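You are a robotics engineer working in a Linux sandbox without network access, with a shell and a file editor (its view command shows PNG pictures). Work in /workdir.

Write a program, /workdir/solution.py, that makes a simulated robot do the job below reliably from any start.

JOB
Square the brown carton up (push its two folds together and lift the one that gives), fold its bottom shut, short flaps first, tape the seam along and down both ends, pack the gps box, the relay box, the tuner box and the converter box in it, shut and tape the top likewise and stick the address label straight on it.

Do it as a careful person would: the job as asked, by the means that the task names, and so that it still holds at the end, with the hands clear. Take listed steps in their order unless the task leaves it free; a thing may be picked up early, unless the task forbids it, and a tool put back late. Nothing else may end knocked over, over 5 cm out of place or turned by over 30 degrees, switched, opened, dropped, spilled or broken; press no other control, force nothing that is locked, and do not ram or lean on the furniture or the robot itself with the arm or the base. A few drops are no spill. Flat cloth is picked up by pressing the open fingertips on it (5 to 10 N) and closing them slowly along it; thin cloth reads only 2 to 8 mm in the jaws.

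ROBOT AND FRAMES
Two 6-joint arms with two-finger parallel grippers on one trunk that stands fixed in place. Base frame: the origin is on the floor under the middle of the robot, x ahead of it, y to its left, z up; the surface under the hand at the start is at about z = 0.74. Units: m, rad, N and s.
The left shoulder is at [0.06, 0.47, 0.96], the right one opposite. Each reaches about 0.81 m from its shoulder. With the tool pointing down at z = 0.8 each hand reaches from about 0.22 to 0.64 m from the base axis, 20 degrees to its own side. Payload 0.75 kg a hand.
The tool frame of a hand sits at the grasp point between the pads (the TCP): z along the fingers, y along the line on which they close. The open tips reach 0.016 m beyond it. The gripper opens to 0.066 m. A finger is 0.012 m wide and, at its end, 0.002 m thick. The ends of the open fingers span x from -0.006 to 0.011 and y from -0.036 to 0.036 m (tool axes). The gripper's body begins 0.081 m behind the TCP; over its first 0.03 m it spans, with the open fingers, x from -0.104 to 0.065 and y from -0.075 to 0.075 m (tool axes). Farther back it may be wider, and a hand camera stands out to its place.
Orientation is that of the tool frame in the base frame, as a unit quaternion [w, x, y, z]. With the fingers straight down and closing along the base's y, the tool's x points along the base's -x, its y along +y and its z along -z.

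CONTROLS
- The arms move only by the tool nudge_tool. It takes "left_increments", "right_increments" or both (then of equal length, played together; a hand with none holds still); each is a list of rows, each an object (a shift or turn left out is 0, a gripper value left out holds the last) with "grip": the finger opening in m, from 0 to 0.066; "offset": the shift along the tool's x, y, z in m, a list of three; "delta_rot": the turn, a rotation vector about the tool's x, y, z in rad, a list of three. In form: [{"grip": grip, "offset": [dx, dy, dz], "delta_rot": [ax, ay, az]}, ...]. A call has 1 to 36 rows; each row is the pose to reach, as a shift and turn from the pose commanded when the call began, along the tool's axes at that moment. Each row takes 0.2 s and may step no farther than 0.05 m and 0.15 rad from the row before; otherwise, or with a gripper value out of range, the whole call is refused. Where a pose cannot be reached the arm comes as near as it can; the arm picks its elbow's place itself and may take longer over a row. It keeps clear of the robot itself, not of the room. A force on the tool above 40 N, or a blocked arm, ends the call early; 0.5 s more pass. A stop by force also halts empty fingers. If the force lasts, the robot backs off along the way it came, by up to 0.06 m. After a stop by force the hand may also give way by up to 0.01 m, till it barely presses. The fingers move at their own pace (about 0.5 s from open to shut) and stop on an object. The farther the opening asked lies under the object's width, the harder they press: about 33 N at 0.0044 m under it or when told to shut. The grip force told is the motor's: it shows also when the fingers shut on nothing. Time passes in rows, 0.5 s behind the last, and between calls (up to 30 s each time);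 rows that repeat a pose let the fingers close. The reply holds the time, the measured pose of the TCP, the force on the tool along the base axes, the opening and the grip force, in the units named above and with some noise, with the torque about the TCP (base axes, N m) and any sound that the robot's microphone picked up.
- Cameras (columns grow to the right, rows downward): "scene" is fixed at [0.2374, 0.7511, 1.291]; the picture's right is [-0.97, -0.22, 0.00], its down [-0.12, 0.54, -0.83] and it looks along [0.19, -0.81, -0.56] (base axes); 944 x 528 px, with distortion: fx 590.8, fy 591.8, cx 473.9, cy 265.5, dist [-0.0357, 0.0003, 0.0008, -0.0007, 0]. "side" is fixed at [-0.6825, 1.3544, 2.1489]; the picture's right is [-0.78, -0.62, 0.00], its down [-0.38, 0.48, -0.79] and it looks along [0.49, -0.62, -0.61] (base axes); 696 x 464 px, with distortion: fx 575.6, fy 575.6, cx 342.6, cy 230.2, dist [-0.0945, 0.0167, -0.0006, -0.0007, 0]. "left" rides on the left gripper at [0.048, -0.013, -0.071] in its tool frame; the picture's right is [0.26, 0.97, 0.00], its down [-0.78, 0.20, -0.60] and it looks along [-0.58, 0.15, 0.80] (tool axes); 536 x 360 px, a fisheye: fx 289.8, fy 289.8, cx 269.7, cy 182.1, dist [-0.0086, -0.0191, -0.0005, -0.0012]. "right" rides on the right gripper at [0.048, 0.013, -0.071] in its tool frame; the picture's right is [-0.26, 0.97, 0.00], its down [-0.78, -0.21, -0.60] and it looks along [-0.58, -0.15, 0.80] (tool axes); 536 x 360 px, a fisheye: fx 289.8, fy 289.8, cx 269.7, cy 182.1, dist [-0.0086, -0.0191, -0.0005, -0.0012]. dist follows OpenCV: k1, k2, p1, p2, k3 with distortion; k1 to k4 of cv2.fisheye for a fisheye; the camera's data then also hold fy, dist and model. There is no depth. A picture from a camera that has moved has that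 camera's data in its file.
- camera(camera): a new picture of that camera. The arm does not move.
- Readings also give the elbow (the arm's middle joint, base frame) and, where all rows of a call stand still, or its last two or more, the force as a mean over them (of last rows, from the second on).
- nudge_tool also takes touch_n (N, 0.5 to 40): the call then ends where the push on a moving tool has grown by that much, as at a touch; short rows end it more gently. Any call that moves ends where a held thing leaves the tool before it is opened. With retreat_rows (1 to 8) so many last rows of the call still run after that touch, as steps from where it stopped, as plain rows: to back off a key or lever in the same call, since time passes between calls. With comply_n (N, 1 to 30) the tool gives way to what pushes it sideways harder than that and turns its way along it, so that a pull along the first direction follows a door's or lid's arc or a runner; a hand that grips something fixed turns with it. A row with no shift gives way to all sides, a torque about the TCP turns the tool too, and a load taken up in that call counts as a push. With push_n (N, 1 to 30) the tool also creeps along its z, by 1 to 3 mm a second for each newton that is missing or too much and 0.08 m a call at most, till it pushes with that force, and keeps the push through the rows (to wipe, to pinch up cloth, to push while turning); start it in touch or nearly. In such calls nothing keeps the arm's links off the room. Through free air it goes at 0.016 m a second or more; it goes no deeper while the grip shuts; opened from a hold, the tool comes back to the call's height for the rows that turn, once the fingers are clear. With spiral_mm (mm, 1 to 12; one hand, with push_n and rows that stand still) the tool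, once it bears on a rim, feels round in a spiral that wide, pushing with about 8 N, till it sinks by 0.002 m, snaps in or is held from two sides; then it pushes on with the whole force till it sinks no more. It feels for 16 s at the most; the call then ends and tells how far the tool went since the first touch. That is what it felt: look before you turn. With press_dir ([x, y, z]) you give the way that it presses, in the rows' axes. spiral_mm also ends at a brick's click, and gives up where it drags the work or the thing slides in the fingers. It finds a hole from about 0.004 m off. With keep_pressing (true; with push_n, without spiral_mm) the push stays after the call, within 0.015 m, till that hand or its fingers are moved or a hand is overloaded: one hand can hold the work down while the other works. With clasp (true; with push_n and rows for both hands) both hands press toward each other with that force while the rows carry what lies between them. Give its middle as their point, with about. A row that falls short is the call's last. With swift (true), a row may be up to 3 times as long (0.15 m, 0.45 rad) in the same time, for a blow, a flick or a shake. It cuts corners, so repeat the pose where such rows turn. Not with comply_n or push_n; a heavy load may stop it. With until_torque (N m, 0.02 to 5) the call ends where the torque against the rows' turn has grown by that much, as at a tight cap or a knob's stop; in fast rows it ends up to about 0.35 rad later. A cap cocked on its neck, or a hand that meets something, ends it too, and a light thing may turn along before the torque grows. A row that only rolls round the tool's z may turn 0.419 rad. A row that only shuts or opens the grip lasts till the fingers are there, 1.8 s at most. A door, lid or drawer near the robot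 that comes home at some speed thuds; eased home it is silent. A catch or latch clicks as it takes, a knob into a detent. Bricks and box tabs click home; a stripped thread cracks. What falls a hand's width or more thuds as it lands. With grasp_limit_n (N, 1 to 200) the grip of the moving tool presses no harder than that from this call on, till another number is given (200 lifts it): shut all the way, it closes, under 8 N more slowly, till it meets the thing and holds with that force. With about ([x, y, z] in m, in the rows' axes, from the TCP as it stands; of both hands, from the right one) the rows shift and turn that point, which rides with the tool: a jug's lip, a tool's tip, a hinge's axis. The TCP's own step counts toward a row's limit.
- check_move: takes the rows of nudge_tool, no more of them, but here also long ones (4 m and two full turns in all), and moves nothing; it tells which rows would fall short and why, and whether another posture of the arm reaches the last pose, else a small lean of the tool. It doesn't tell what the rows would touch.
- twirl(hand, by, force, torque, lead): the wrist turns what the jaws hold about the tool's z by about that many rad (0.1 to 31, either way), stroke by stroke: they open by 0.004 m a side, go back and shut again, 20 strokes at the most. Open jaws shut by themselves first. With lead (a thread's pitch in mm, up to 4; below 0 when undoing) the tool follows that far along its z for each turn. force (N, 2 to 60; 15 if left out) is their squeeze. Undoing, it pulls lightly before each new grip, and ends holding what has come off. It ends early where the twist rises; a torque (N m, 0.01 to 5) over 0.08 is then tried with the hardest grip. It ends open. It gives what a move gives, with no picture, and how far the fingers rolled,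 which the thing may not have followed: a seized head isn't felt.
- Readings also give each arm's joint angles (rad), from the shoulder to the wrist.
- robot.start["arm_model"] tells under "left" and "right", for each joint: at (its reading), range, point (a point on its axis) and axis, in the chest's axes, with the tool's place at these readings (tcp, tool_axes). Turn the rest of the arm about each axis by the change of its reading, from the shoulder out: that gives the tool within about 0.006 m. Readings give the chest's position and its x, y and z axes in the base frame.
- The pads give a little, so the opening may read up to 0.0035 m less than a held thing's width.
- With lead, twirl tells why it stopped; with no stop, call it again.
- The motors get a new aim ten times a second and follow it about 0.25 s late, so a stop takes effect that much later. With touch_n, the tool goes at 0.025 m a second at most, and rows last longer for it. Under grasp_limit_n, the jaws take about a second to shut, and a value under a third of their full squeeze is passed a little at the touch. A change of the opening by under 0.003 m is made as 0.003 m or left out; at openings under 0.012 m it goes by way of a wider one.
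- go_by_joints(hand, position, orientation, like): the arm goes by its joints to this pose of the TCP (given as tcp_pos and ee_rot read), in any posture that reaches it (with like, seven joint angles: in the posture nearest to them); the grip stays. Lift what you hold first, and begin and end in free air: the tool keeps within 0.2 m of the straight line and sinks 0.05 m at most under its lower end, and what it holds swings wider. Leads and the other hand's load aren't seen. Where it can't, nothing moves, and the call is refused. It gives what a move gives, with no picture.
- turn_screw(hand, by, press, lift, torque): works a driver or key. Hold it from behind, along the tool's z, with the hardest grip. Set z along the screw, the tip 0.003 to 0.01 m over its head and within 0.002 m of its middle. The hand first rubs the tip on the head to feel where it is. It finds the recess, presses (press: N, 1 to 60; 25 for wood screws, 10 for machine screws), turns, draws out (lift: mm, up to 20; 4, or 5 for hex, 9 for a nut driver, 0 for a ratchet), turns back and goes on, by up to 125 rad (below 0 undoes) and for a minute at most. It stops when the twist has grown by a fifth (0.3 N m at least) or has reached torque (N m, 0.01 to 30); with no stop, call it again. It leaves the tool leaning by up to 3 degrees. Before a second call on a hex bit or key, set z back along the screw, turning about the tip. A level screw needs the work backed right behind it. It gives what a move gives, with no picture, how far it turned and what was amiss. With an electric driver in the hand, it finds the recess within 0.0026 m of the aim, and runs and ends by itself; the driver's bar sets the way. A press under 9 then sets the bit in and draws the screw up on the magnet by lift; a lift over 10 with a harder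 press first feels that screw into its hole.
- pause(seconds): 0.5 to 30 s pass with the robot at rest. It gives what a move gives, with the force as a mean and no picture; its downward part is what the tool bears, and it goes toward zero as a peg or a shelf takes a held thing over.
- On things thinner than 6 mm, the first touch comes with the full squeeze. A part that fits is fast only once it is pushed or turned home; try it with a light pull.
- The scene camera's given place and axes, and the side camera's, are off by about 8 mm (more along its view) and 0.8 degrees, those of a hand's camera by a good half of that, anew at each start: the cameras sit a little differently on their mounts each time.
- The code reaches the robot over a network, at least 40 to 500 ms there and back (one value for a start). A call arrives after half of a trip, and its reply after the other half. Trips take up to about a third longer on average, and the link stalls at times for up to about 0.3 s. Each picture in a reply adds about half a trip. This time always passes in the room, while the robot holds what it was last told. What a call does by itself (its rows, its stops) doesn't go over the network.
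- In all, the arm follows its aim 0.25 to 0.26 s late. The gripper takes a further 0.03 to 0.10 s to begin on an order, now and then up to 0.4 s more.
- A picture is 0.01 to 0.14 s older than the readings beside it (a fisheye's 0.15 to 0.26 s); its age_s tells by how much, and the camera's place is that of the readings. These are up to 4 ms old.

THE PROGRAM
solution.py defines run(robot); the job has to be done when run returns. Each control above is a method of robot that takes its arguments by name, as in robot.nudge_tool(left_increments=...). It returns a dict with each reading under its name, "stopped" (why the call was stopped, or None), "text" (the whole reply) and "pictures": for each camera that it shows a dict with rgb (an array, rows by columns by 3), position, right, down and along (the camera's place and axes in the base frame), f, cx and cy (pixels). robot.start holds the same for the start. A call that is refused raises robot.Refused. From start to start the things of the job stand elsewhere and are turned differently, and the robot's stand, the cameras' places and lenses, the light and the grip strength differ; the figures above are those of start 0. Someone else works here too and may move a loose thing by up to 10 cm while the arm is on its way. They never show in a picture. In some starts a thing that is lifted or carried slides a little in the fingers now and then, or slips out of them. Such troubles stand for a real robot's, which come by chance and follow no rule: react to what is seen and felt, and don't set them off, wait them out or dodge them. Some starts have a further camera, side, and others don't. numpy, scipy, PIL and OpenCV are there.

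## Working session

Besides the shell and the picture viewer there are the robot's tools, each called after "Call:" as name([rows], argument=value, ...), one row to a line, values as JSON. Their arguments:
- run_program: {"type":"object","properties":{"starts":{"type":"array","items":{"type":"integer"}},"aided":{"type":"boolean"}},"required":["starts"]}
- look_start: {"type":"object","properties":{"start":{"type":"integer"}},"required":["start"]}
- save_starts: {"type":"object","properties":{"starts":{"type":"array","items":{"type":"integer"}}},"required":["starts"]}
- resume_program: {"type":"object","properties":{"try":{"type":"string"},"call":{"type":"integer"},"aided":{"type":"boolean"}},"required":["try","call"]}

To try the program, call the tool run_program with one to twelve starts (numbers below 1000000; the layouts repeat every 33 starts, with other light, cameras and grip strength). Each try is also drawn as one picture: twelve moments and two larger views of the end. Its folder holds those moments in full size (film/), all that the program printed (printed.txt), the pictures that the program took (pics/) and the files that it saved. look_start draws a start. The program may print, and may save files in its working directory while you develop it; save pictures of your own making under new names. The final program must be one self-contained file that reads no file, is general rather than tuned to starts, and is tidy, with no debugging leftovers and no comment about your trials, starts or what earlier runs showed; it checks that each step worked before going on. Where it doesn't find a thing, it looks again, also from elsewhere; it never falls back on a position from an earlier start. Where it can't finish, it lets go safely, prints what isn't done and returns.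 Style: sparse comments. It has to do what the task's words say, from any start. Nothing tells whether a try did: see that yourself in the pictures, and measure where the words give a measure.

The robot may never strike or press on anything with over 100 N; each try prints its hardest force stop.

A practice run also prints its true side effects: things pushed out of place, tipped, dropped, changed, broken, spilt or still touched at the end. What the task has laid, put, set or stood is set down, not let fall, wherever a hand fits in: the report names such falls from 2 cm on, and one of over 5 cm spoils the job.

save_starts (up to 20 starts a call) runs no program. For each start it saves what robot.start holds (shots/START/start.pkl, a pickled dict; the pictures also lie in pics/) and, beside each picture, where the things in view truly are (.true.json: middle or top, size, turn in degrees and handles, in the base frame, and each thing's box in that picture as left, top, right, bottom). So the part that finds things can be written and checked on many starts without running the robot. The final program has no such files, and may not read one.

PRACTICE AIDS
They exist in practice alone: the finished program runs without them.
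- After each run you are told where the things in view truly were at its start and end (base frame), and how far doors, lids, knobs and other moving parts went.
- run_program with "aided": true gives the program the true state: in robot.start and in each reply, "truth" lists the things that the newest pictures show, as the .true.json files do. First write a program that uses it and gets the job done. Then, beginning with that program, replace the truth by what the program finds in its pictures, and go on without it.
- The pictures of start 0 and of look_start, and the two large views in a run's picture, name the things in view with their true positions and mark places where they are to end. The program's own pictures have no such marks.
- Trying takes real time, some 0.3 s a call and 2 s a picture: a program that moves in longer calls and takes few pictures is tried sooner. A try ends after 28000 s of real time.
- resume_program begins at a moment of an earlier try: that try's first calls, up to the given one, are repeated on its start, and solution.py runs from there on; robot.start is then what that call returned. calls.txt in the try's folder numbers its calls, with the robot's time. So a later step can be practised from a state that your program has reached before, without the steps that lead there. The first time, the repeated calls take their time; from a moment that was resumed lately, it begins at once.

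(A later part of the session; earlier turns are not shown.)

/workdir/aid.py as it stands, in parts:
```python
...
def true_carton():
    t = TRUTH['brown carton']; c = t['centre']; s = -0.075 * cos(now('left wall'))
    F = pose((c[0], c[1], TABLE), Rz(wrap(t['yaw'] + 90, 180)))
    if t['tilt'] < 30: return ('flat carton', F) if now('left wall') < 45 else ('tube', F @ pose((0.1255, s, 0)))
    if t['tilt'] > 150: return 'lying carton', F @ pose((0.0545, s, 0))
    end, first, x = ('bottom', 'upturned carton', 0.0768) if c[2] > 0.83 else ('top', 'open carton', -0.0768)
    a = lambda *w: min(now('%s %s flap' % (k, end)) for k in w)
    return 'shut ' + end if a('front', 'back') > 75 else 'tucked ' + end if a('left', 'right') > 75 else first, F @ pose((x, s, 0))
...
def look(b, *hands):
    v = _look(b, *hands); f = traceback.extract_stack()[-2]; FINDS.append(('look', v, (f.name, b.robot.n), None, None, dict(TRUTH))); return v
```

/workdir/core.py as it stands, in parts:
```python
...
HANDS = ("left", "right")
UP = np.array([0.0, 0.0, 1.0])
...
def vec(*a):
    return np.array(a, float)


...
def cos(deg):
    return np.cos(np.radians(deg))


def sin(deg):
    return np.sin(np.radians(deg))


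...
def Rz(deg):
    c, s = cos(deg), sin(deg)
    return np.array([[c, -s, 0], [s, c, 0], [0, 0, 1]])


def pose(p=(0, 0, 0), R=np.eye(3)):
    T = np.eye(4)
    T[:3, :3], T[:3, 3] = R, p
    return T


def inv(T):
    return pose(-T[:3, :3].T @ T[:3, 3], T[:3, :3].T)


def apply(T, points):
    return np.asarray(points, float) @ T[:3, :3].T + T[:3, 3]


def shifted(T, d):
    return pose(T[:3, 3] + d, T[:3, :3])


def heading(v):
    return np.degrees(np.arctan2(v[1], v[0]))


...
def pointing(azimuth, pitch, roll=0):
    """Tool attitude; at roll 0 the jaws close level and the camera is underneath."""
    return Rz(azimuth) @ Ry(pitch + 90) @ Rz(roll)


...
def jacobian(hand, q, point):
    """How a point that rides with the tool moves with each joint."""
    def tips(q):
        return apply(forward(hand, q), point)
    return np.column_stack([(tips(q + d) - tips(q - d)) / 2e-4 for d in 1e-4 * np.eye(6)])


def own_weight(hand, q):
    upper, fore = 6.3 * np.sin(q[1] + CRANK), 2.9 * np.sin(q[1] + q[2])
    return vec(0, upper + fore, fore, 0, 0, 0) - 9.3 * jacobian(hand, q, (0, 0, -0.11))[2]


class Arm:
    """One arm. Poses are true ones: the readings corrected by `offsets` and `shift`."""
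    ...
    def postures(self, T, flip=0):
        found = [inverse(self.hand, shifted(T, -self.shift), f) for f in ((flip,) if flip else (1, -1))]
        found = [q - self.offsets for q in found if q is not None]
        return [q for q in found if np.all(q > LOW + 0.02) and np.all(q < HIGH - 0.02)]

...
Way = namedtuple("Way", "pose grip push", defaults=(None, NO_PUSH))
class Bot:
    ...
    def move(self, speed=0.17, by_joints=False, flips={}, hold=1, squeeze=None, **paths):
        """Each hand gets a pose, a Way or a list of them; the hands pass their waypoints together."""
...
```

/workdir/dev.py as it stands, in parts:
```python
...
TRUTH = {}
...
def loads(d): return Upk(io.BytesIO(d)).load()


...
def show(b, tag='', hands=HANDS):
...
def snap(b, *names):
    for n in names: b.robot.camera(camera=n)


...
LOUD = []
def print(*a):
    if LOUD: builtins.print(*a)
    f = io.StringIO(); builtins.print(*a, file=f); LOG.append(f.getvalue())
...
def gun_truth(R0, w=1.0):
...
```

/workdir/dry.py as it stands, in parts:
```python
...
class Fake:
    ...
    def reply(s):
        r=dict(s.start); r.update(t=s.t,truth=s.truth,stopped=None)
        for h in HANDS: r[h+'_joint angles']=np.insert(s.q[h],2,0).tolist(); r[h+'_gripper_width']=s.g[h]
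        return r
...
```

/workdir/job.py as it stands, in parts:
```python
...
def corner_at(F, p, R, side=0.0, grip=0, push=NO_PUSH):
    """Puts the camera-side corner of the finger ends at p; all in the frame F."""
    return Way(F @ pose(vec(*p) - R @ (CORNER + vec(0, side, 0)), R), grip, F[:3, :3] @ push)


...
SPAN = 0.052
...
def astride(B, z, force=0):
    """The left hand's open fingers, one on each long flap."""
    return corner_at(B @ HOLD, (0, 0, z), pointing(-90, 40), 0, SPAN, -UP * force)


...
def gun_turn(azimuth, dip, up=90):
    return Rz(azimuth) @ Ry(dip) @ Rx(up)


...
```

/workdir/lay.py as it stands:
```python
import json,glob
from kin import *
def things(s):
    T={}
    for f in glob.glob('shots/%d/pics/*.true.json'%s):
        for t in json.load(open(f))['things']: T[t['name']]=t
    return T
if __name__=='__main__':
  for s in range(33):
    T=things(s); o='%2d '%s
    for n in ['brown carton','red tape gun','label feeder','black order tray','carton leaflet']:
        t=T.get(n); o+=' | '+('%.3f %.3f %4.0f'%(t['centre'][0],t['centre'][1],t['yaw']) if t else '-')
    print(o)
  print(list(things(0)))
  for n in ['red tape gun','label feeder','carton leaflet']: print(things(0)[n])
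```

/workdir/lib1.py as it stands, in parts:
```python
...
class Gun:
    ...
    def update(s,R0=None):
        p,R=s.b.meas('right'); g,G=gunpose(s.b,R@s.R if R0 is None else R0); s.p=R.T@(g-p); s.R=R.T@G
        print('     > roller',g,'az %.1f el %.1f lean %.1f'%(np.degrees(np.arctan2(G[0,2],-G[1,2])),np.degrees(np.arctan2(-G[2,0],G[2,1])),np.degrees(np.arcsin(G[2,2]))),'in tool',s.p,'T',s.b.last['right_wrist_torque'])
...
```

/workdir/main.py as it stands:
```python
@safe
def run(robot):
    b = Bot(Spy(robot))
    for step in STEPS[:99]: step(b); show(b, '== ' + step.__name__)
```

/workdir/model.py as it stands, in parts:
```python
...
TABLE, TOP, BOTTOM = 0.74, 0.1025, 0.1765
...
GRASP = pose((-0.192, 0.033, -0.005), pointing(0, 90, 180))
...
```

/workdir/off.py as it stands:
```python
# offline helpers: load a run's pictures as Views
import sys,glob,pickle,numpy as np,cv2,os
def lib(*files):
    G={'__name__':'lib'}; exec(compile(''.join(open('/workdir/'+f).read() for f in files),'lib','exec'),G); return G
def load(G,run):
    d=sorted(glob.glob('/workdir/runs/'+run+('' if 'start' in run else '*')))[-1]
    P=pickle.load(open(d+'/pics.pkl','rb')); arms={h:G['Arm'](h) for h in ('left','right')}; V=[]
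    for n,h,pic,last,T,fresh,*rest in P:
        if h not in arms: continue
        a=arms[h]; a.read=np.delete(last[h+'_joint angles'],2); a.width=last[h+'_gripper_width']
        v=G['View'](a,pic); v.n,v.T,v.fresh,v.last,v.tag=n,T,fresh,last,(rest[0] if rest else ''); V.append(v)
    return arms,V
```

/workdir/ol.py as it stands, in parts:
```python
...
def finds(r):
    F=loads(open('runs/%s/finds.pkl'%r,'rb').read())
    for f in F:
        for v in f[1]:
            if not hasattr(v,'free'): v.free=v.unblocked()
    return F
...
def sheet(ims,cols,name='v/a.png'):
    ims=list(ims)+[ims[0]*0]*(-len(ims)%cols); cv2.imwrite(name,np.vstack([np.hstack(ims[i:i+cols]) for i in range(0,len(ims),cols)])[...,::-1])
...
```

```bash
cd /workdir && for s in 9 6 23; do echo == $s; awk '/gripped/{p=1} /lying \[/{p=0} p' runs/132_start$s/log.txt | grep -v "^EXTRA $" | sed 's/  */ /g' | cut -c1-150; done
```

```text
== 9
gripped 22.9 33.2 [155 t350] l0,-2,1 F0,1,18 r-1,-1,-2 F0,0,6 | 336,-113,866 y-44 t89
gun up [157 t358] l0,-2,1 F-1,0,19 r-1,0,3 F3,-1,-7 | 336,-113,866 y-43 t89
at wall [158 t361] r2,0,0 F-1,0,-3 |
 roller [ 16. -141. -38.] el 129 off [ -1. 2. -17.] [-1. 3. 1.] w21.7 [-0.24, -0.04, -0.03]
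 held [ -2. 0. -10.] true [ -2. 1. -18.] [0.89 0.85 0.7 ]
EXTRA rip
on wall [161 t365] r1,-2,3 F7,-3,-7 | fbf=89 lbf=91 330,-112,866 y-44 t87
 roller [ 9. -122. -42.] el 129 off [ 1. 5. -9.] [-0. 1. 2.] w21.7 [-0.39, -0.55, 0.14]
up wall [162 t367] r1,-4,-3 F4,-2,-7 | fbf=88 328,-111,866 y-44 t87
 roller [ 11. -118. -5.] el 131 off [ 2. 7. -10.] [-0. 1. 3.] w21.7 [-0.35, -0.48, 0.07]
EXTRA snap, rip
on top [163 t372] r1,-1,2 F4,1,3 | fbf=90 340,-113,866 y-43 t90
 roller [ 10. -90. 11.] el 100 off [ 1. 1. -10.] [-0. 1. 1.] w21.7 [0.22, 0.27, 0.12]
EXTRA rip, rip
along [164 t376] r-1,3,0 F0,0,6 | 339,-113,866 y-43 t90
 roller [ 8. -7. 12.] el 89 off [ 2. -1. -9.] [-0. 1. -0.] w21.7 [0.32, 0.31, -0.02]
MOVED 168 red tape gun [0.428, -0.089, 1.073] -17.0 [0.296, 0.038, 1.073] -46.0 0.04
EXTRA rip, rip, rip
end [168 t390] r-2,2,3 F1,-4,3 | ktf=2 340,-113,866 y-43 t90
 roller [ 3. 83. 12.] el 52 off [ 5. 5. -3.] [ 0. -1. 2.] w21.7 [-0.32, -0.34, 0.08]
EXTRA rip
EXTRA rip
down 13 2 [170 t398] r2,0,5 F-4,9,-7 |
 roller [ 2. 121. -13.] el 17 off [ 4. -4. -4.] [ 0. -1. -1.] w21.7 [0.57, 0.38, 0.03]
EXTRA rip
down 22 3 [171 t399] r3,0,5 F-5,10,-6 |
 roller [ 2. 121. -22.] el 19 off [ 3. -4. -4.] [ 0. -1. -1.] w21.7 [0.51, 0.52, 0.01]
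down 36 3 [172 t401] r1,0,6 F-4,8,-6 |
 roller [ 1. 122. -37.] el 23 off [ 2. -9. -3.] [ 0. -1. -2.] w22.0 [0.52, 0.51, 0.09]
EXTRA rip
down 46 4 [173 t402] r0,1,7 F-5,8,-6 |
 roller [ 2. 122. -46.] el 25 off [ 1. -10. -3.] [ 0. -1. -3.] w22.0 [0.57, 0.55, -0.04]
EXTRA snap
cut [175 t408] r2,-1,3 F0,1,-7 |
 roller [ 2. 167. 59.] el 57 off [ 3. -8. -3.] [ 0. -1. -2.] w22.0 [0.16, 0.08, -0.09]
== 6
gripped 22.3 29.2 [144 t282] l3,-2,-1 F-1,1,18 r0,1,0 F2,0,6 |
gun up [146 t290] l3,-2,-1 F-1,0,18 r-2,1,2 F5,0,-7 |
at wall [147 t293] r1,-2,-2 F-1,0,-2 |
 roller [ 12. -137. -44.] el 129 off [ 7. 4. -13.] [-1. 5. 1.] w21.7 [-0.21, -0.04, -0.02]
 held False true [ 7. 4. -13.] [0.29 0.53 0. ]
on wall [150 t296] r0,-3,1 F9,-2,-7 | fbf=87 326,-112,866 y-45 t87
 roller [ 15. -119. -46.] el 130 off [ 7. 7. -13.] [-1. 5. 2.] w21.7 [-0.4, -0.49, -0.02]
up wall [151 t298] r1,-4,-3 F3,-2,-7 | fbf=86 323,-112,866 y-45 t86
 roller [ 13. -112. -6.] el 132 off [ 7. 5. -11.] [-1. 5. 1.] w21.7 [-0.35, -0.46, 0.04]
on top [152 t303] r0,2,-4 F5,0,6 | fbf=90 338,-115,866 y-45 t90
 roller [ 13. -85. 15.] el 103 off [ 6. -1. -11.] [-1. 4. -1.] w21.7 [0.39, 0.3, 0.01]
along [153 t306] r-2,5,-6 F1,1,10 | ftf=4 lbf=91 336,-116,866 y-45 t90
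 roller [11. -1. 15.] el 92 off [ 6. -2. -10.] [-1. 4. -1.] w21.7 [0.43, 0.34, 0.0]
MOVED 157 red tape gun [0.435, -0.099, 1.071] 66.0 [0.307, 0.026, 1.071] -42.0 0.06
EXTRA rip, rip
end [157 t319] r-3,1,5 F0,-5,0 | ktf=3 rbf=91
 roller [ 3. 72. 14.] el 51 off [ 8. 20. -4.] [-0. 1. 5.] w22.6 [-0.29, -0.22, 0.05]
EXTRA rip
EXTRA snap, rip
down 22 2 [159 t327] r-5,1,4 F-4,9,-6 | lbf=90 345,-121,866 y-43 t90
 roller [ -2. 119. -24.] el 22 off [ 4. -13. 2.] [ 0. -1. -5.] w22.3 [0.59, 0.65, -0.01]
down 31 2 [160 t328] r-4,2,4 F-4,10,-6 |
 roller [ -3. 118. -31.] el 24 off [ 4. -13. 1.] [ 0. -1. -5.] w22.3 [0.55, 0.61, 0.0]
EXTRA rip
down 42 3 [161 t329] r-4,2,5 F-4,9,-6 |
 roller [ -3. 117. -41.] el 25 off [ 5. -10. 1.] [ 0. -1. -4.] w22.3 [0.51, 0.65, 0.06]
EXTRA snap
cut [163 t335] r0,-2,3 F0,1,-7 |
 roller [ -0. 170. 58.] el 60 off [ 3. -12. 0.] [-0. 0. -5.] w22.6 [0.2, 0.08, -0.1]
MOVED 164 red tape gun [0.252, 0.076, 1.121] -44.0 [0.534, -0.198, 1.122] 103.0 0.06
== 23
gripped 22.5 25.6 [144 t308] l1,-4,2 F0,1,20 r2,-1,1 F-2,-1,2 |
gun up [146 t315] l1,-4,2 F0,2,20 r-2,0,1 F0,1,-8 |
at wall [147 t318] r1,0,0 F0,1,-2 |
 roller [ 10. -130. -40.] el 130 off [ 7. -8. -12.] [-0. 2. -1.] w22.2 [-0.2, -0.06, -0.02]
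 held [ 4. 0. -5.] true [ 6. -10. -10.] [0.59 0.62 0.64]
EXTRA rip
on wall [150 t322] r1,-4,3 F9,-2,-6 |
 roller [ 18. -119. -49.] el 127 off [ 8. 9. -19.] [-1. 5. 5.] w22.8 [-0.51, -0.51, 0.07]
up wall [151 t324] r1,-6,-3 F3,-2,-8 |
 roller [ 25. -120. -18.] el 126 off [ 8. 16. -22.] [-1. 6. 7.] w23.1 [-0.41, -0.54, -0.04]
on top [152 t329] r-1,-1,0 F4,1,2 |
 roller [ 18. -78. 15.] el 102 off [ 2. -9. -18.] [-1. 5. -0.] w21.6 [0.34, 0.2, 0.06]
EXTRA snap
along [153 t333] r-2,4,-2 F-1,-1,4 |
 roller [15. 6. 16.] el 91 off [ 0. -11. -16.] [-1. 5. -1.] w21.9 [0.5, 0.17, -0.07]
MOVED 157 red tape gun [0.427, -0.083, 1.072] 55.0 [0.296, 0.041, 1.072] -43.0 0.06
EXTRA rip, rip, rip
end [157 t346] r-2,4,7 F0,-5,0 | lbf=90 331,-101,866 y-45 t90
 roller [ 1. 87. 15.] el 52 off [-3. 9. -5.] [-0. 2. 4.] w22.5 [-0.26, -0.19, 0.04]
EXTRA rip
down 27 1 [159 t354] r-8,3,4 F-4,11,-7 |
 roller [ -5. 133. -28.] el 24 off [-11. -24. 5.] [-0. 0. -7.] w23.1 [0.58, 0.49, -0.02]
EXTRA rip
down 36 2 [160 t355] r-12,5,6 F-3,11,-7 | 332,-101,866 y-45 t90
 roller [ -6. 132. -36.] el 26 off [-13. -32. 6.] [ 0. -0. -10.] w24.0 [0.56, 0.56, 0.09]
down 40 2 [161 t356] r-12,5,5 F-4,11,-6 |
 roller [ -4. 133. -41.] el 27 off [-13. -33. 4.] [ -0. 0. -10.] w24.0 [0.61, 0.59, -0.03]
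EXTRA snap
cut [163 t363] r1,1,4 F0,1,-7 |
 roller [ -5. 196. 55.] el 65 off [-11. -37. 3.] [ -0. 0. -10.] w24.0 [0.17, 0.07, -0.12]
gripped 21.9 24.8 [366 t762] l-1,-1,2 F0,0,18 r2,2,5 F-3,-2,2 |
gun up [368 t769] l-1,-1,2 F-1,1,18 r0,3,3 F0,0,-8 |
at wall [369 t772] r2,0,-2 F-4,0,-2 |
 roller [ 8. -131. -38.] el 130 off [ 7. -6. -8.] [-0. 2. -0.] w21.9 [-0.18, -0.01, 0.0]
 held [8. 0. 1.] true [ 5. -8. -7.] [0.43 0.55 0.67]
MOVED 372 red tape gun [0.581, -0.242, 0.88] 133.0 [0.572, -0.23, 0.881] 133.0 0.06
EXTRA rip
on wall [372 t776] r3,-4,2 F8,-2,-9 |
 roller [ 8. -117. -38.] el 129 off [ 0. 2. -10.] [-0. 2. 2.] w22.2 [-0.49, -0.53, 0.07]
up wall [373 t778] r5,-7,1 F7,-1,-8 |
 roller [ 15. -116. -9.] el 129 off [ -0. 8. -17.] [-1. 5. 4.] w22.8 [-0.37, -0.59, -0.03]
EXTRA snap, rip
on top [374 t783] r1,-2,6 F4,2,1 |
 roller [ 10. -80. 16.] el 101 off [ -5. -9. -12.] [-1. 4. -1.] w21.9 [0.27, 0.22, -0.06]
EXTRA rip, rip
along [375 t787] r0,1,5 F0,0,1 |
 roller [ 7. 7. 16.] el 90 off [ -7. -10. -10.] [-1. 4. -1.] w21.9 [0.36, 0.25, -0.07]
EXTRA rip, rip, rip
end [379 t800] r-2,2,6 F0,-5,2 | ltf=91
 roller [ -6. 101. 15.] el 55 off [-10. -3. 4.] [-0. 0. 1.] w21.9 [-0.28, -0.14, 0.04]
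EXTRA rip
EXTRA rip
down 33 2 [381 t808] r-10,4,5 F-3,10,-7 | rtf=90
 roller [-21. 137. -24.] el 22 off [-19. -22. 21.] [ 1. -4. -6.] w22.8 [0.49, 0.49, 0.02]
down 46 2 [382 t809] r-13,6,7 F-2,10,-8 |
 roller [-27. 137. -33.] el 25 off [-21. -24. 28.] [ 1. -6. -7.] w23.1 [0.48, 0.49, 0.01]
EXTRA snap
cut [384 t816] r2,-3,4 F0,-1,-7 |
 roller [-25. 194. 66.] el 61 off [-18. -25. 25.] [ 1. -6. -6.] w23.1 [0.25, 0.03, -0.1]
```

```bash
cd /workdir && ls runs/132_start23 runs/132_start23/film; cat runs/132_start23/printed.txt | tail -20; cat start0/pics/000_scene.true.json 2>/dev/null | head -5; python3 -c "
import json;d=json.load(open('shots/0/pics/000_scene.true.json'))
for t in (d if isinstance(d,list) else d.get('things',d)): print(t)
" | cut -c1-420
```

```text
runs/132_start23:
calls.txt
film
film.png
finds.pkl
log.txt
pics
printed.txt
solution.py
states.pkl

runs/132_start23/film:
00_0s.png
01_26s.png
02_88s.png
03_113s.png
04_147s.png
05_214s.png
06_278s.png
07_395s.png
08_492s.png
09_612s.png
10_846s.png
11_903s.png
   label down [45. 12. 21.] yaw 4 30 [-4.1568 45.8432]
   label out [38.  3.  4.] yaw 4 5 [0.8432 5.8432]
['442,run', '1569,run', '1561,address', '1493,smooth_label', '282,swing', '296,move', '311,leg', '181,need'] <run_path>.Failed: the right hand cannot reach [ 0.478 -0.055  0.941]

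{'name': 'brown carton', 'centre': [0.408, -0.013, 0.742], 'size': [0.22, 0.101, 0.004], 'yaw': -90.0, 'tilt': 0, 'foot_top_z': [0.74, 0.743], 'box': [424, 313, 492, 326]}
{'name': 'gps box', 'centre': [0.335, 0.333, 0.76], 'size': [0.056, 0.052, 0.032], 'yaw': -81.0, 'tilt': 0, 'foot_top_z': [0.744, 0.776], 'box': [443, 416, 492, 476]}
{'name': 'brown carton inside', 'top': [0.363, -0.013, 0.818], 'size': [0.208, 0.138], 'yaw': -90.0}
{'name': 'relay box', 'centre': [0.357, 0.245, 0.757], 'size': [0.052, 0.078, 0.026], 'yaw': -81.0, 'tilt': 0, 'foot_top_z': [0.744, 0.77], 'box': [434, 366, 499, 413]}
{'name': 'tuner box', 'centre': [0.456, 0.355, 0.756], 'size': [0.036, 0.098, 0.024], 'yaw': -81.0, 'tilt': 0, 'foot_top_z': [0.744, 0.768], 'box': [314, 422, 407, 466]}
{'name': 'converter box', 'centre': [0.477, 0.264, 0.762], 'size': [0.046, 0.07, 0.036], 'yaw': -81.0, 'tilt': 0, 'foot_top_z': [0.744, 0.78], 'box': [339, 358, 403, 406]}
{'name': 'address label', 'centre': [0.342, -0.528, 0.815], 'size': [0.076, 0.114, 0.0], 'yaw': -90.0, 'tilt': 0, 'foot_top_z': [0.814, 0.816], 'box': [524, 121, 578, 137]}
{'name': 'black order tray', 'centre': [0.409, 0.299, 0.747], 'size': [0.2, 0.27, 0.014], 'yaw': -81.0, 'tilt': 0, 'foot_top_z': [0.74, 0.754], 'box': [282, 355, 528, 499]}
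{'name': 'brown carton front bottom flap', 'centre': [0.319, -0.013, 0.742], 'handles': [[0.289, 0.023, 0.742]], 'moves': 'turns', 'axis': [0.0, 1.0, 0.0], 'pivot': [0.357, -0.013, 0.742], 'now': 0.0, 'shut_open': [90.0, 0.0], 'box': [491, 253, 557, 332]}
{'name': 'brown carton left wall', 'centre': [0.408, 0.022, 0.748], 'moves': 'turns', 'axis': [-1.0, 0.0, 0.0], 'pivot': [0.408, -0.053, 0.749], 'now': 2.0, 'shut_open': [90.0, 0.0], 'box': [426, 257, 506, 323]}
{'name': 'brown carton left bottom flap', 'centre': [0.323, 0.022, 0.748], 'handles': [[0.293, -0.002, 0.749]], 'moves': 'turns', 'axis': [0.0, -1.0, 0.03], 'pivot': [0.361, 0.022, 0.748], 'now': 0.0, 'shut_open': [90.0, 0.0], 'box': [488, 266, 550, 329]}
{'name': 'brown carton back bottom flap', 'centre': [0.319, -0.163, 0.751], 'handles': [[0.289, -0.199, 0.751]], 'moves': 'turns', 'axis': [0.0, -1.0, 0.0], 'pivot': [0.357, -0.163, 0.751], 'now': 0.0, 'shut_open': [90.0, 0.0], 'box': [508, 205, 565, 271]}
{'name': 'brown carton left top flap', 'centre': [0.493, 0.022, 0.748], 'handles': [[0.523, 0.022, 0.748]], 'moves': 'turns', 'axis': [0.0, 1.0, -0.03], 'pivot': [0.455, 0.022, 0.748], 'now': 0.0, 'shut_open': [90.0, 0.0], 'box': [380, 253, 451, 313]}
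{'name': 'brown carton back wall', 'centre': [0.408, -0.163, 0.751], 'moves': 'turns', 'axis': [-1.0, 0.0, 0.0], 'pivot': [0.408, -0.273, 0.749], 'now': 178.0, 'shut_open': [90.0, 0.0], 'box': [449, 198, 528, 266]}
{'name': 'brown carton front top flap', 'centre': [0.497, -0.013, 0.742], 'handles': [[0.527, -0.013, 0.742]], 'moves': 'turns', 'axis': [0.0, -1.0, 0.0], 'pivot': [0.459, -0.013, 0.742], 'now': 0.0, 'shut_open': [90.0, 0.0], 'box': [377, 252, 449, 315]}
{'name': 'brown carton back top flap', 'centre': [0.497, -0.163, 0.751], 'handles': [[0.527, -0.163, 0.751]], 'moves': 'turns', 'axis': [0.0, 1.0, 0.0], 'pivot': [0.459, -0.163, 0.751], 'now': 0.0, 'shut_open': [90.0, 0.0], 'box': [408, 197, 476, 257]}
```

```bash
cd /workdir
cat > x.py <<'E'
def gs(b, tag, rim):
    B = shifted(true_carton()[1], UP * rim); t = TRUTH['brown carton']
    if not any(t['name'] == 'red tape gun' for t in b.robot.fresh): print(tag, 'unseen', b.reply.get('heard', '')); return
    G = gun_truth((b.right.at @ inv(b.held))[:3, :3], 0); L = inv(B) @ G; D = inv(b.right.at @ inv(GRASP)) @ G; f = B[:3, :3].T @ b.right.force
    print(tag, '%d,%d,%d' % tuple((L[:3, 3] * 1000).round()), 'el%.0f' % np.degrees(np.arctan2(-L[2, 0], -L[1, 0])), 'off %d,%d,%d' % tuple((D[:3, 3] * 1000).round()), 'F%d,%d,%d' % tuple(f.round()),
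          'c%d,%d t%d' % (*(apply(inv(b.carton), B[:3, 3])[:2] * 1000).round(), t['tilt']), 'w%.1f' % (b.right.width * 1000), b.reply.get('heard', ''))
    return L

def exp(b, rim):
    LOUD.append(1)
    B = shifted(b.carton, UP * rim); side = [0.0]
    def roller(y, z, dip, along=0.0, up=0.0):
        return Way(B @ pose((side[0], y, z), gun_turn(-90, dip)) @ b.held, push=B[:3, :3] @ vec(0, along, up))
    b.move(speed=0.05, left=astride(B, 0.003, 26))
    b.move(right=[roller(-0.17, 0.0, 110), roller(-0.14, -0.038, 130)]); look(b, *HANDS); L = gs(b, 'at', rim)
    side[0] -= L[0, 3]
    b.move(speed=0.04, right=roller(-0.135, -0.038, 130)); gs(b, 'near', rim)
    for f in (2, 4, 6):
        b.move(speed=0.04, right=roller(-0.124, -0.038, 130, f)); gs(b, 'on%d' % f, rim)
    for z in (-0.03, -0.022, -0.014, -0.006, 0.002):
        b.move(speed=0.04, right=roller(-0.124, z, 130, 6, 2)); gs(b, 'z%d' % (z * 1000), rim)
    look(b, 'left')
    for a, dip in ((30, 125), (60, 115), (90, 105)):
        b.move(speed=0.04, right=roller(-0.11 - 0.0145 * cos(a), 0.002 + 0.0125 * sin(a), dip, 6 * cos(a) + 2 * sin(a), 2 * cos(a) - 7 * sin(a))); gs(b, 'a%d' % a, rim)
    look(b, 'left')
    for y in np.arange(-0.1, 0.001, 0.01):
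        b.move(speed=0.04, right=roller(y, 0.0145, 100 - (y + 0.1) * 100, 1, -8)); gs(b, 'y%d' % (y * 1000), rim)
    look(b, 'left'); snap(b, 'scene')
E
sed -i 's/job.py main.py/job.py ${X:-} main.py/' go; X=x.py ./go 132_start23 146 'exp(b, BOTTOM)'; cat main.py; tail -5 runs/132_start23/calls.txt; grep -n "^14[4-8]" runs/132_start23/calls.txt | cut -c1-200
```

```text
@safe
def run(robot):
    b = resumed(robot, '132_start23', 146)
    exp(b, BOTTOM)
    for step in STEPS[99:99]: step(b); show(b, '== ' + step.__name__)
422 894.6 s nudge_tool
423 896.6 s nudge_tool
424 898.1 s nudge_tool
425 900.5 s nudge_tool
426 903.1 s nudge_tool
144:144 307.8 s nudge_tool
145:145 313.2 s nudge_tool
146:146 315.4 s nudge_tool
147:147 318.3 s nudge_tool
148:148 319.5 s pause
```

Call:
resume_program(try="132_start23", call=146, aided=true)

```text
start 23: the program ran to its end; ended at 317 s after 1 calls; force stops 0; side effects: pc carton back bottom is still touched; pc carton front bottom is still touched; pc gun is still touched; picture: runs/133_start23/film.png
truly, at the start (base frame, m): brown carton middle [0.362, 0.028, 0.742], turned -66.0 degrees; gps box middle [0.419, 0.431, 0.76], turned -136.0 degrees; brown carton inside top [0.321, 0.01, 0.818], turned -66.0 degrees; relay box middle [0.36, 0.363, 0.757], turned -136.0 degrees; tuner box middle [0.507, 0.345, 0.756], turned -136.0 degrees; converter box middle [0.445, 0.275, 0.762], turned -136.0 degrees; address label middle [0.327, -0.485, 0.815], turned -113.0 degrees; brown carton back wall middle [0.423, -0.109, 0.751], turned to 178.0 degrees (shut 90.0, open 0.0); brown carton back bottom flap middle [0.342, -0.145, 0.751], turned to 0.0 degrees (shut 90.0, open 0.0); brown carton front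 bottom flap middle [0.281, -0.008, 0.742], turned to 0.0 degrees (shut 90.0, open 0.0); brown carton left wall middle [0.348, 0.06, 0.748], turned to 2.0 degrees (shut 90.0, open 0.0); brown carton left bottom flap middle [0.27, 0.026, 0.748], turned to 0.0 degrees (shut 90.0, open 0.0); black order tray middle [0.434, 0.351, 0.747], turned -136.0 degrees; brown carton left top flap middle [0.426, 0.094, 0.748], turned to 0.0 degrees (shut 90.0, open 0.0); brown carton back top flap middle [0.504, -0.073, 0.751], turned to 0.0 degrees (shut 90.0, open 0.0); brown carton front top flap middle [0.444, 0.064, 0.742], turned to 0.0 degrees (shut 90.0, open 0.0)
truly, at the end (base frame, m): brown carton middle [0.332, -0.101, 0.866], turned -45.0 degrees; gps box middle [0.419, 0.431, 0.76], turned -136.0 degrees; brown carton inside top [0.385, -0.047, 0.911], turned -45.0 degrees; relay box middle [0.36, 0.363, 0.757], turned -136.0 degrees; tuner box middle [0.507, 0.345, 0.756], turned -136.0 degrees; converter box middle [0.445, 0.275, 0.762], turned -136.0 degrees; brown carton left bottom flap middle [0.334, 0.002, 0.913], turned to 90.7 degrees (shut 90.0, open 0.0); brown carton left wall middle [0.308, 0.03, 0.866], turned to 87.9 degrees (shut 90.0, open 0.0); red tape gun middle [0.527, -0.407, 1.0], turned 89.0 degrees; brown carton front bottom flap middle [0.358, -0.074, 0.917], turned to 90.4 degrees (shut 90.0, open 0.0); brown carton back bottom flap middle [0.416, -0.023, 0.917], turned to 90.4 degrees (shut 90.0, open 0.0); brown carton back wall middle [0.443, 0.004, 0.866], turned to 92.1 degrees (shut 90.0, open 0.0); brown carton left top flap middle [0.308, 0.03, 0.781], turned to 0.0 degrees (shut 90.0, open 0.0); brown carton back top flap middle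 [0.441, 0.002, 0.778], turned to 4.2 degrees (shut 90.0, open 0.0); brown carton front top flap middle [0.332, -0.1, 0.778], turned to 1.9 degrees (shut 90.0, open 0.0); folded teal t-shirt middle [0.593, -0.511, 0.771], turned -89.0 degrees
truly, parts that move: brown carton back wall turns from 90 (shut) to 0 (open) degrees: 178 at the start, 45 to 178 on the way, 92.1 at the end; brown carton back bottom flap turns from 90 (shut) to 0 (open) degrees: 0 at the start, -0.8 to 90.4 on the way, 90.4 at the end; brown carton front bottom flap turns from 90 (shut) to 0 (open) degrees: 0 at the start, 0 to 90.4 on the way, 90.4 at the end; brown carton left wall turns from 90 (shut) to 0 (open) degrees: 2 at the start, 2 to 135 on the way, 87.9 at the end; brown carton left bottom flap turns from 90 (shut) to 0 (open) degrees: 0 at the start, -1.5 to 148.5 on the way, 90.7 at the end; brown carton left top flap turns from 90 (shut) to 0 (open) degrees: 0 at the start, 0 to 0 on the way, 0 at the end; brown carton back top flap turns from 90 (shut) to 0 (open) degrees: 0 at the start, -2.3 to 6.8 on the way, 4.2 at the end; brown carton front top flap turns from 90 (shut) to 0 (open) degrees: 0 at the start, -0.2 to 3.1 on the way, 1.9 at the end
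['442,run', '1597,run', '1580,exp', '1578,roller'] AttributeError: 'Bot' object has no attribute 'held'
```

```bash
cd /workdir && X=x.py ./go 132_start23 146 'b.held = GRASP; exp(b, BOTTOM)'
```

```text
(no output)
```

Call:
resume_program(try="132_start23", call=146, aided=true)

```text
start 23: the program ran to its end; ended at 360 s after 35 calls; force stops 0; side effects: pc carton back bottom is still touched; pc carton front bottom is still touched; pc gun is still touched; picture: runs/134_start23/film.png
truly, at the start (base frame, m): brown carton middle [0.362, 0.028, 0.742], turned -66.0 degrees; gps box middle [0.419, 0.431, 0.76], turned -136.0 degrees; brown carton inside top [0.321, 0.01, 0.818], turned -66.0 degrees; relay box middle [0.36, 0.363, 0.757], turned -136.0 degrees; tuner box middle [0.507, 0.345, 0.756], turned -136.0 degrees; converter box middle [0.445, 0.275, 0.762], turned -136.0 degrees; address label middle [0.327, -0.485, 0.815], turned -113.0 degrees; brown carton back wall middle [0.423, -0.109, 0.751], turned to 178.0 degrees (shut 90.0, open 0.0); brown carton back bottom flap middle [0.342, -0.145, 0.751], turned to 0.0 degrees (shut 90.0, open 0.0); brown carton front bottom flap middle [0.281, -0.008, 0.742], turned to 0.0 degrees (shut 90.0, open 0.0); brown carton left wall middle [0.348, 0.06, 0.748], turned to 2.0 degrees (shut 90.0, open 0.0); brown carton left bottom flap middle [0.27, 0.026, 0.748], turned to 0.0 degrees (shut 90.0, open 0.0); black order tray middle [0.434, 0.351, 0.747], turned -136.0 degrees; brown carton left top flap middle [0.426, 0.094, 0.748], turned to 0.0 degrees (shut 90.0, open 0.0); brown carton back top flap middle [0.504, -0.073, 0.751], turned to 0.0 degrees (shut 90.0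, open 0.0); brown carton front top flap middle [0.444, 0.064, 0.742], turned to 0.0 degrees (shut 90.0, open 0.0)
truly, at the end (base frame, m): brown carton middle [0.331, -0.101, 0.866], turned -45.0 degrees; gps box middle [0.419, 0.431, 0.76], turned -136.0 degrees; brown carton inside top [0.385, -0.046, 0.911], turned -45.0 degrees; relay box middle [0.36, 0.363, 0.757], turned -136.0 degrees; tuner box middle [0.507, 0.345, 0.756], turned -136.0 degrees; converter box middle [0.445, 0.275, 0.762], turned -136.0 degrees; brown carton left bottom flap middle [0.334, 0.003, 0.913], turned to 90.7 degrees (shut 90.0, open 0.0); brown carton left wall middle [0.308, 0.031, 0.866], turned to 87.9 degrees (shut 90.0, open 0.0); brown carton front bottom flap middle [0.358, -0.074, 0.917], turned to 90.4 degrees (shut 90.0, open 0.0); brown carton back bottom flap middle [0.416, -0.022, 0.917], turned to 90.4 degrees (shut 90.0, open 0.0); red tape gun middle [0.461, -0.122, 1.057], turned -40.0 degrees; brown carton back wall middle [0.443, 0.005, 0.866], turned to 92.1 degrees (shut 90.0, open 0.0); brown carton left top flap middle [0.308, 0.031, 0.781], turned to 0.0 degrees (shut 90.0, open 0.0); brown carton back top flap middle [0.441, 0.003, 0.778], turned to 4.0 degrees (shut 90.0, open 0.0); brown carton right wall middle [0.467, -0.126, 0.866], turned to 87.9 degrees (shut 90.0, open 0.0); carton leaflet middle [0.727, 0.08, 0.873], turned -91.0 degrees
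truly, parts that move: brown carton back wall turns from 90 (shut) to 0 (open) degrees: 178 at the start, 92.1 to 178 on the way, 92.1 at the end; brown carton back bottom flap turns from 90 (shut) to 0 (open) degrees: 0 at the start, 0 to 90.4 on the way, 90.4 at the end; brown carton front bottom flap turns from 90 (shut) to 0 (open) degrees: 0 at the start, 0 to 90.4 on the way, 90.4 at the end; brown carton left wall turns from 90 (shut) to 0 (open) degrees: 2 at the start, 2 to 87.9 on the way, 87.9 at the end; brown carton left bottom flap turns from 90 (shut) to 0 (open) degrees: 0 at the start, 0 to 90.7 on the way, 90.7 at the end; brown carton left top flap turns from 90 (shut) to 0 (open) degrees: 0 at the start, 0 to 0 on the way, 0 at the end; brown carton back top flap turns from 90 (shut) to 0 (open) degrees: 0 at the start, 0 to 4.2 on the way, 4 at the end; brown carton front top flap turns from 90 (shut) to 0 (open) degrees: 0 at the start, 0 to 1.9 on the way, 1.9 at the end
at 5,-138,-42 el130 off 7,-6,-9 F-1,0,-2 c0,6 t90 w22.2 
near 5,-132,-44 el130 off 7,-6,-11 F5,-3,-6 c0,6 t90 w22.2 
on2 7,-127,-45 el129 off 8,-5,-13 F4,-6,-8 c0,6 t90 w22.2 
EXTRA rip
on4 16,-126,-49 el127 off 9,2,-22 F4,-6,-7 c0,6 t90 w22.2 rip
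on6 19,-127,-55 el125 off 10,10,-24 F3,-7,-7 c0,6 t90 w22.8 
z-30 18,-126,-50 el124 off 13,22,-25 F1,-5,-8 c0,6 t90 w23.7 
z-22 21,-125,-39 el125 off 12,21,-26 F0,-4,-7 c0,6 t90 w23.7 
z-14 19,-126,-34 el124 off 11,23,-24 F0,-4,-9 c0,6 t90 w23.7 
z-6 21,-126,-26 el124 off 12,23,-25 F0,-4,-8 c0,6 t90 w23.7 
z2 18,-127,-18 el124 off 12,25,-23 F0,-4,-8 c0,6 t90 w23.7 
a30 19,-127,-19 el118 off 11,23,-26 F4,-5,-6 c-1,7 t90 w23.7 
a60 17,-127,-21 el107 off 9,22,-26 F5,-4,-6 c-1,7 t90 w23.7 
a90 15,-128,-19 el98 off 8,15,-26 F5,-3,-5 c-1,7 t90 w23.1 
y-100 13,-127,-20 el92 off 7,10,-26 F5,-4,-6 c-1,7 t90 w22.8 
y-90 14,-129,-20 el90 off 7,12,-26 F5,-5,-7 c-1,7 t90 w22.8 
y-80 14,-128,-20 el88 off 6,11,-26 F5,-5,-6 c-1,7 t90 w22.8 
EXTRA rip
y-70 13,-126,-20 el85 off 7,15,-26 F6,-6,-4 c-1,7 t90 w23.4 rip
y-60 15,-126,-20 el81 off 7,25,-28 F5,-6,-5 c-1,7 t90 w24.0 
y-50 15,-126,-19 el78 off 7,33,-28 F6,-7,-6 c-1,7 t90 w24.6 
y-40 13,-126,-19 el75 off 9,39,-27 F6,-6,-5 c-1,7 t90 w25.5 
y-30 11,-127,-18 el71 off 7,48,-26 F6,-7,-6 c-1,7 t90 w26.1 
EXTRA rip
y-20 10,-125,-16 el69 off 6,52,-25 F5,-7,-6 c-1,7 t90 w26.7 rip
y-10 8,-127,-13 el65 off 6,61,-23 F3,-8,-7 c-1,7 t90 w27.3 
y0 7,-126,-8 el62 off 5,66,-23 F0,-7,-5 c-1,7 t90 w28.2
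```

```bash
cd /workdir && ls runs/134_start23/pics | head -20; python3 - <<'E'
from ol import *
F=[f for f in finds('134_start23') if f[0]=='look']
ims=[v.rgb for f in F for v in f[1]]
sheet([ims[0],ims[1],ims[2],ims[4]],2)
E
```

```text
181_left.json
181_left.png
182_right.json
182_right.png
194_left.json
194_left.png
199_left.json
199_left.png
213_left.json
213_left.png
214_scene.json
214_scene.png
```

View /workdir/v/a.png

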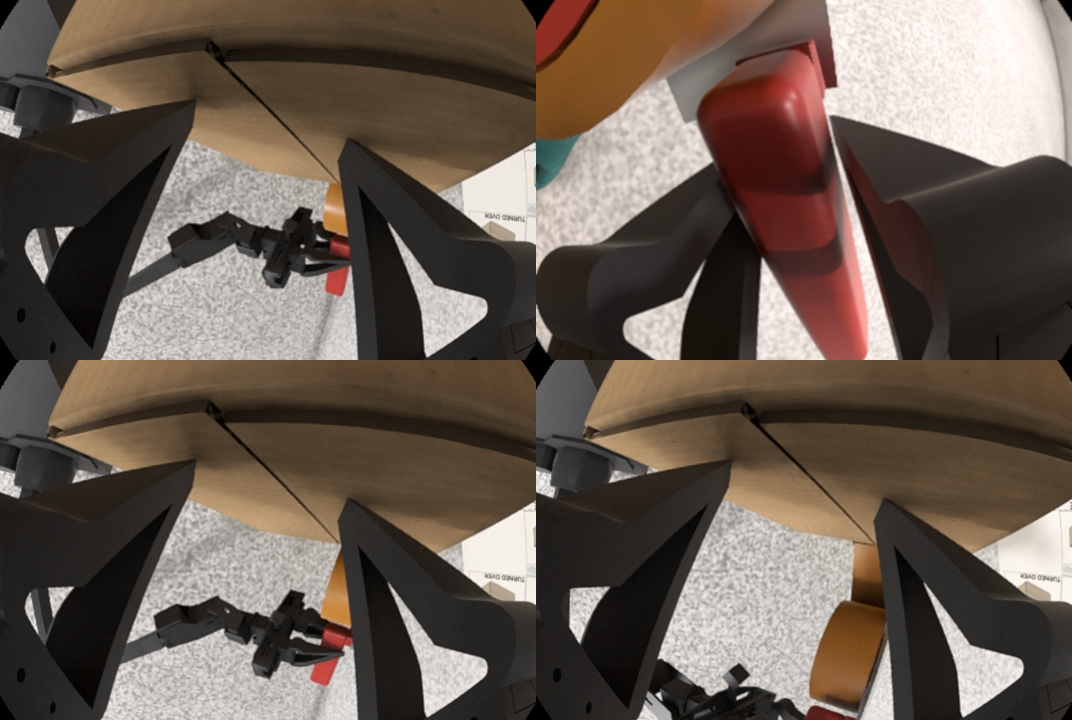

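```bash
cd /workdir
python3 - <<'E'
s=open('x.py').read()
s=s[:s.index('def exp')]+'''def exp(b, rim):
    LOUD.append(1)
    B = shifted(b.carton, UP * rim); side = [0.0]
    def roller(y, z, dip, along=0.0, up=0.0):
        return Way(B @ pose((side[0], y, z), gun_turn(-90, dip)) @ b.held, push=B[:3, :3] @ vec(0, along, up))
    def aside(x, y, z, force=0):
        return corner_at(B, (x, y, z), pointing(-135, 35), push=-UP * force)
    def rim_at(s, a, dip, force):
        return roller(s * (0.108 + 0.0165 * cos(a)), -0.003 + 0.0175 * sin(a), dip, -s * force * cos(a), -force * sin(a))
    def go(tag, way, *eyes):
        b.move(speed=0.04, right=way); L = gs(b, tag, rim)
        if eyes: look(b, *eyes)
        return L
    b.move(speed=0.05, left=corner_at(B @ pose((0, 0.06, 0), Rz(-12)), (0, 0, 0.003), pointing(-90, 40), 0, SPAN, -UP * 25))
    b.move(right=roller(-0.13, 0.05, 110)); look(b, *HANDS); gs(b, 'hover', rim)
    b.move(right=roller(-0.14, 0.04, 160)); look(b, *HANDS); L = gs(b, 'hover', rim)
    side[0] -= L[0, 3]
    go('at', roller(-0.14, -0.04, 165), 'right')
    for f in (1.5, 3, 4.5): go('on%d' % f, roller(-0.124, -0.04, 165, f))
    look(b, 'right')
    for z in (-0.032, -0.024, -0.016, -0.008): go('z%d' % (z * 1000), roller(-0.124, z, 165, 5, 0))
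    for a, dip in ((15, 155), (40, 135), (65, 115), (90, 95)): go('a%d' % a, rim_at(-1, a, dip, 6))
    look(b, *HANDS)
    for y in np.arange(-0.096, 0.001, 0.012): go('y%d' % (y * 1000), roller(y, 0.0145, 88, 1, -7))
    look(b, *HANDS); snap(b, 'scene'); show(b, 'mid')
'''
open('x.py','w').write(s)
E
X=x.py ./go 132_start23 146 'b.held = GRASP; exp(b, BOTTOM)'; LOW=-0.01 python3 dry.py 132_start23:146 | grep -v "^  [a-z]" | head
```

```text
132_start23:146 t47 l M10.0@0 q5 2.93@0 r M14.6@8 q5 2.04@22 ymin -0.49@2 gun 
```

```bash
cd /workdir && cat > q.py <<'E'
import off,builtins,sys
G=off.lib('core.py','dev.py','see.py','cal.py','fit.py','model.py','job.py'); globals().update({k:v for k,v in G.items() if k[:2]!='__'}); print=builtins.print
S=pickle.load(open('runs/132_start23/states.pkl','rb')); d=loads([e for e in S if e[0]==146][0][2]); print(d['carton'][:3,3],heading(d['carton'][:3,0]))
a=Arm('right')
for B0 in (d['carton'],pose((0.385,-0.065,TABLE),Rz(45)),pose((0.365,-0.085,TABLE),Rz(45))):
  for rim in (BOTTOM,TOP):
    B=shifted(B0,UP*rim); o=[]
    for y,z,dip in ((-.125,-.04,130),(-.125,-.04,147),(-.125,-.04,165),(-.125,0,165),(-.11,.015,95),(0,.015,88),(.1,.015,75),(.1,.015,55),(.125,0,17),(.125,0,0),(.125,-.04,24),(.125,-.04,5)):
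        T=B@pose((0,y,z),gun_turn(-90,dip))@GRASP; q=a.postures(T,-1); q2=a.postures(T,1)
        o.append('%d:'%dip+'/'.join('%.1f'%(own_weight('right',x)[1]+3.5*jacobian('right',x,apply(inv(GRASP),(-0.115,0.05,0)))[2,1]*-1) for x in (q or q2)[:1]))
    print(' '.join(o))
E
python3 q.py; Q="right 0 14" LOW=-0.01 python3 dry.py 132_start23:146 | grep -v "^  [a-z]" | head -20
```

```text
[ 0.3925 -0.0532  0.739 ] 44.65745847055328
130:12.1 147:12.7 165:13.2 165:13.0 95:10.2 88:9.8 75:11.0 55:12.0 17:14.5 0:15.0 24:14.3 5:15.0
130:12.5 147:13.2 165:13.6 165:13.4 95:10.6 88:10.3 75:11.4 55:12.3 17:14.8 0:15.3 24:14.6 5:15.3
130:11.8 147:12.5 165:13.0 165:12.8 95:9.8 88:9.4 75:10.5 55:11.5 17:14.1 0:14.6 24:13.9 5:14.7
130:12.3 147:12.9 165:13.4 165:13.2 95:10.3 88:9.8 75:10.9 55:11.9 17:14.4 0:14.9 24:14.2 5:14.9
130:11.1 147:11.8 165:12.4 165:12.2 95:8.9 88:8.4 75:9.7 55:10.8 17:13.5 0:14.1 24:13.3 5:14.1
130:11.6 147:12.3 165:12.8 165:12.6 95:9.4 88:9.0 75:10.1 55:11.2 17:13.8 0:14.4 24:13.7 5:14.4
132_start23:146 t47 l M10.0@0 q5 2.93@0 r M14.6@8 q5 2.04@22 ymin -0.49@2 gun 
2 [-0.08  0.05  2.17 -1.04 -1.    0.77]
2 [ 0.23  0.08  1.97 -0.93 -0.71  1.02]
5 [ 0.25  0.26  1.85 -0.88 -0.75  1.39]
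5 [ 0.14  0.48  1.77 -0.89 -0.92  1.76]
8 [ 0.22  0.79  1.44 -0.82 -0.86  1.88]
8 [ 0.28  1.03  1.1  -0.84 -0.75  1.98]
```

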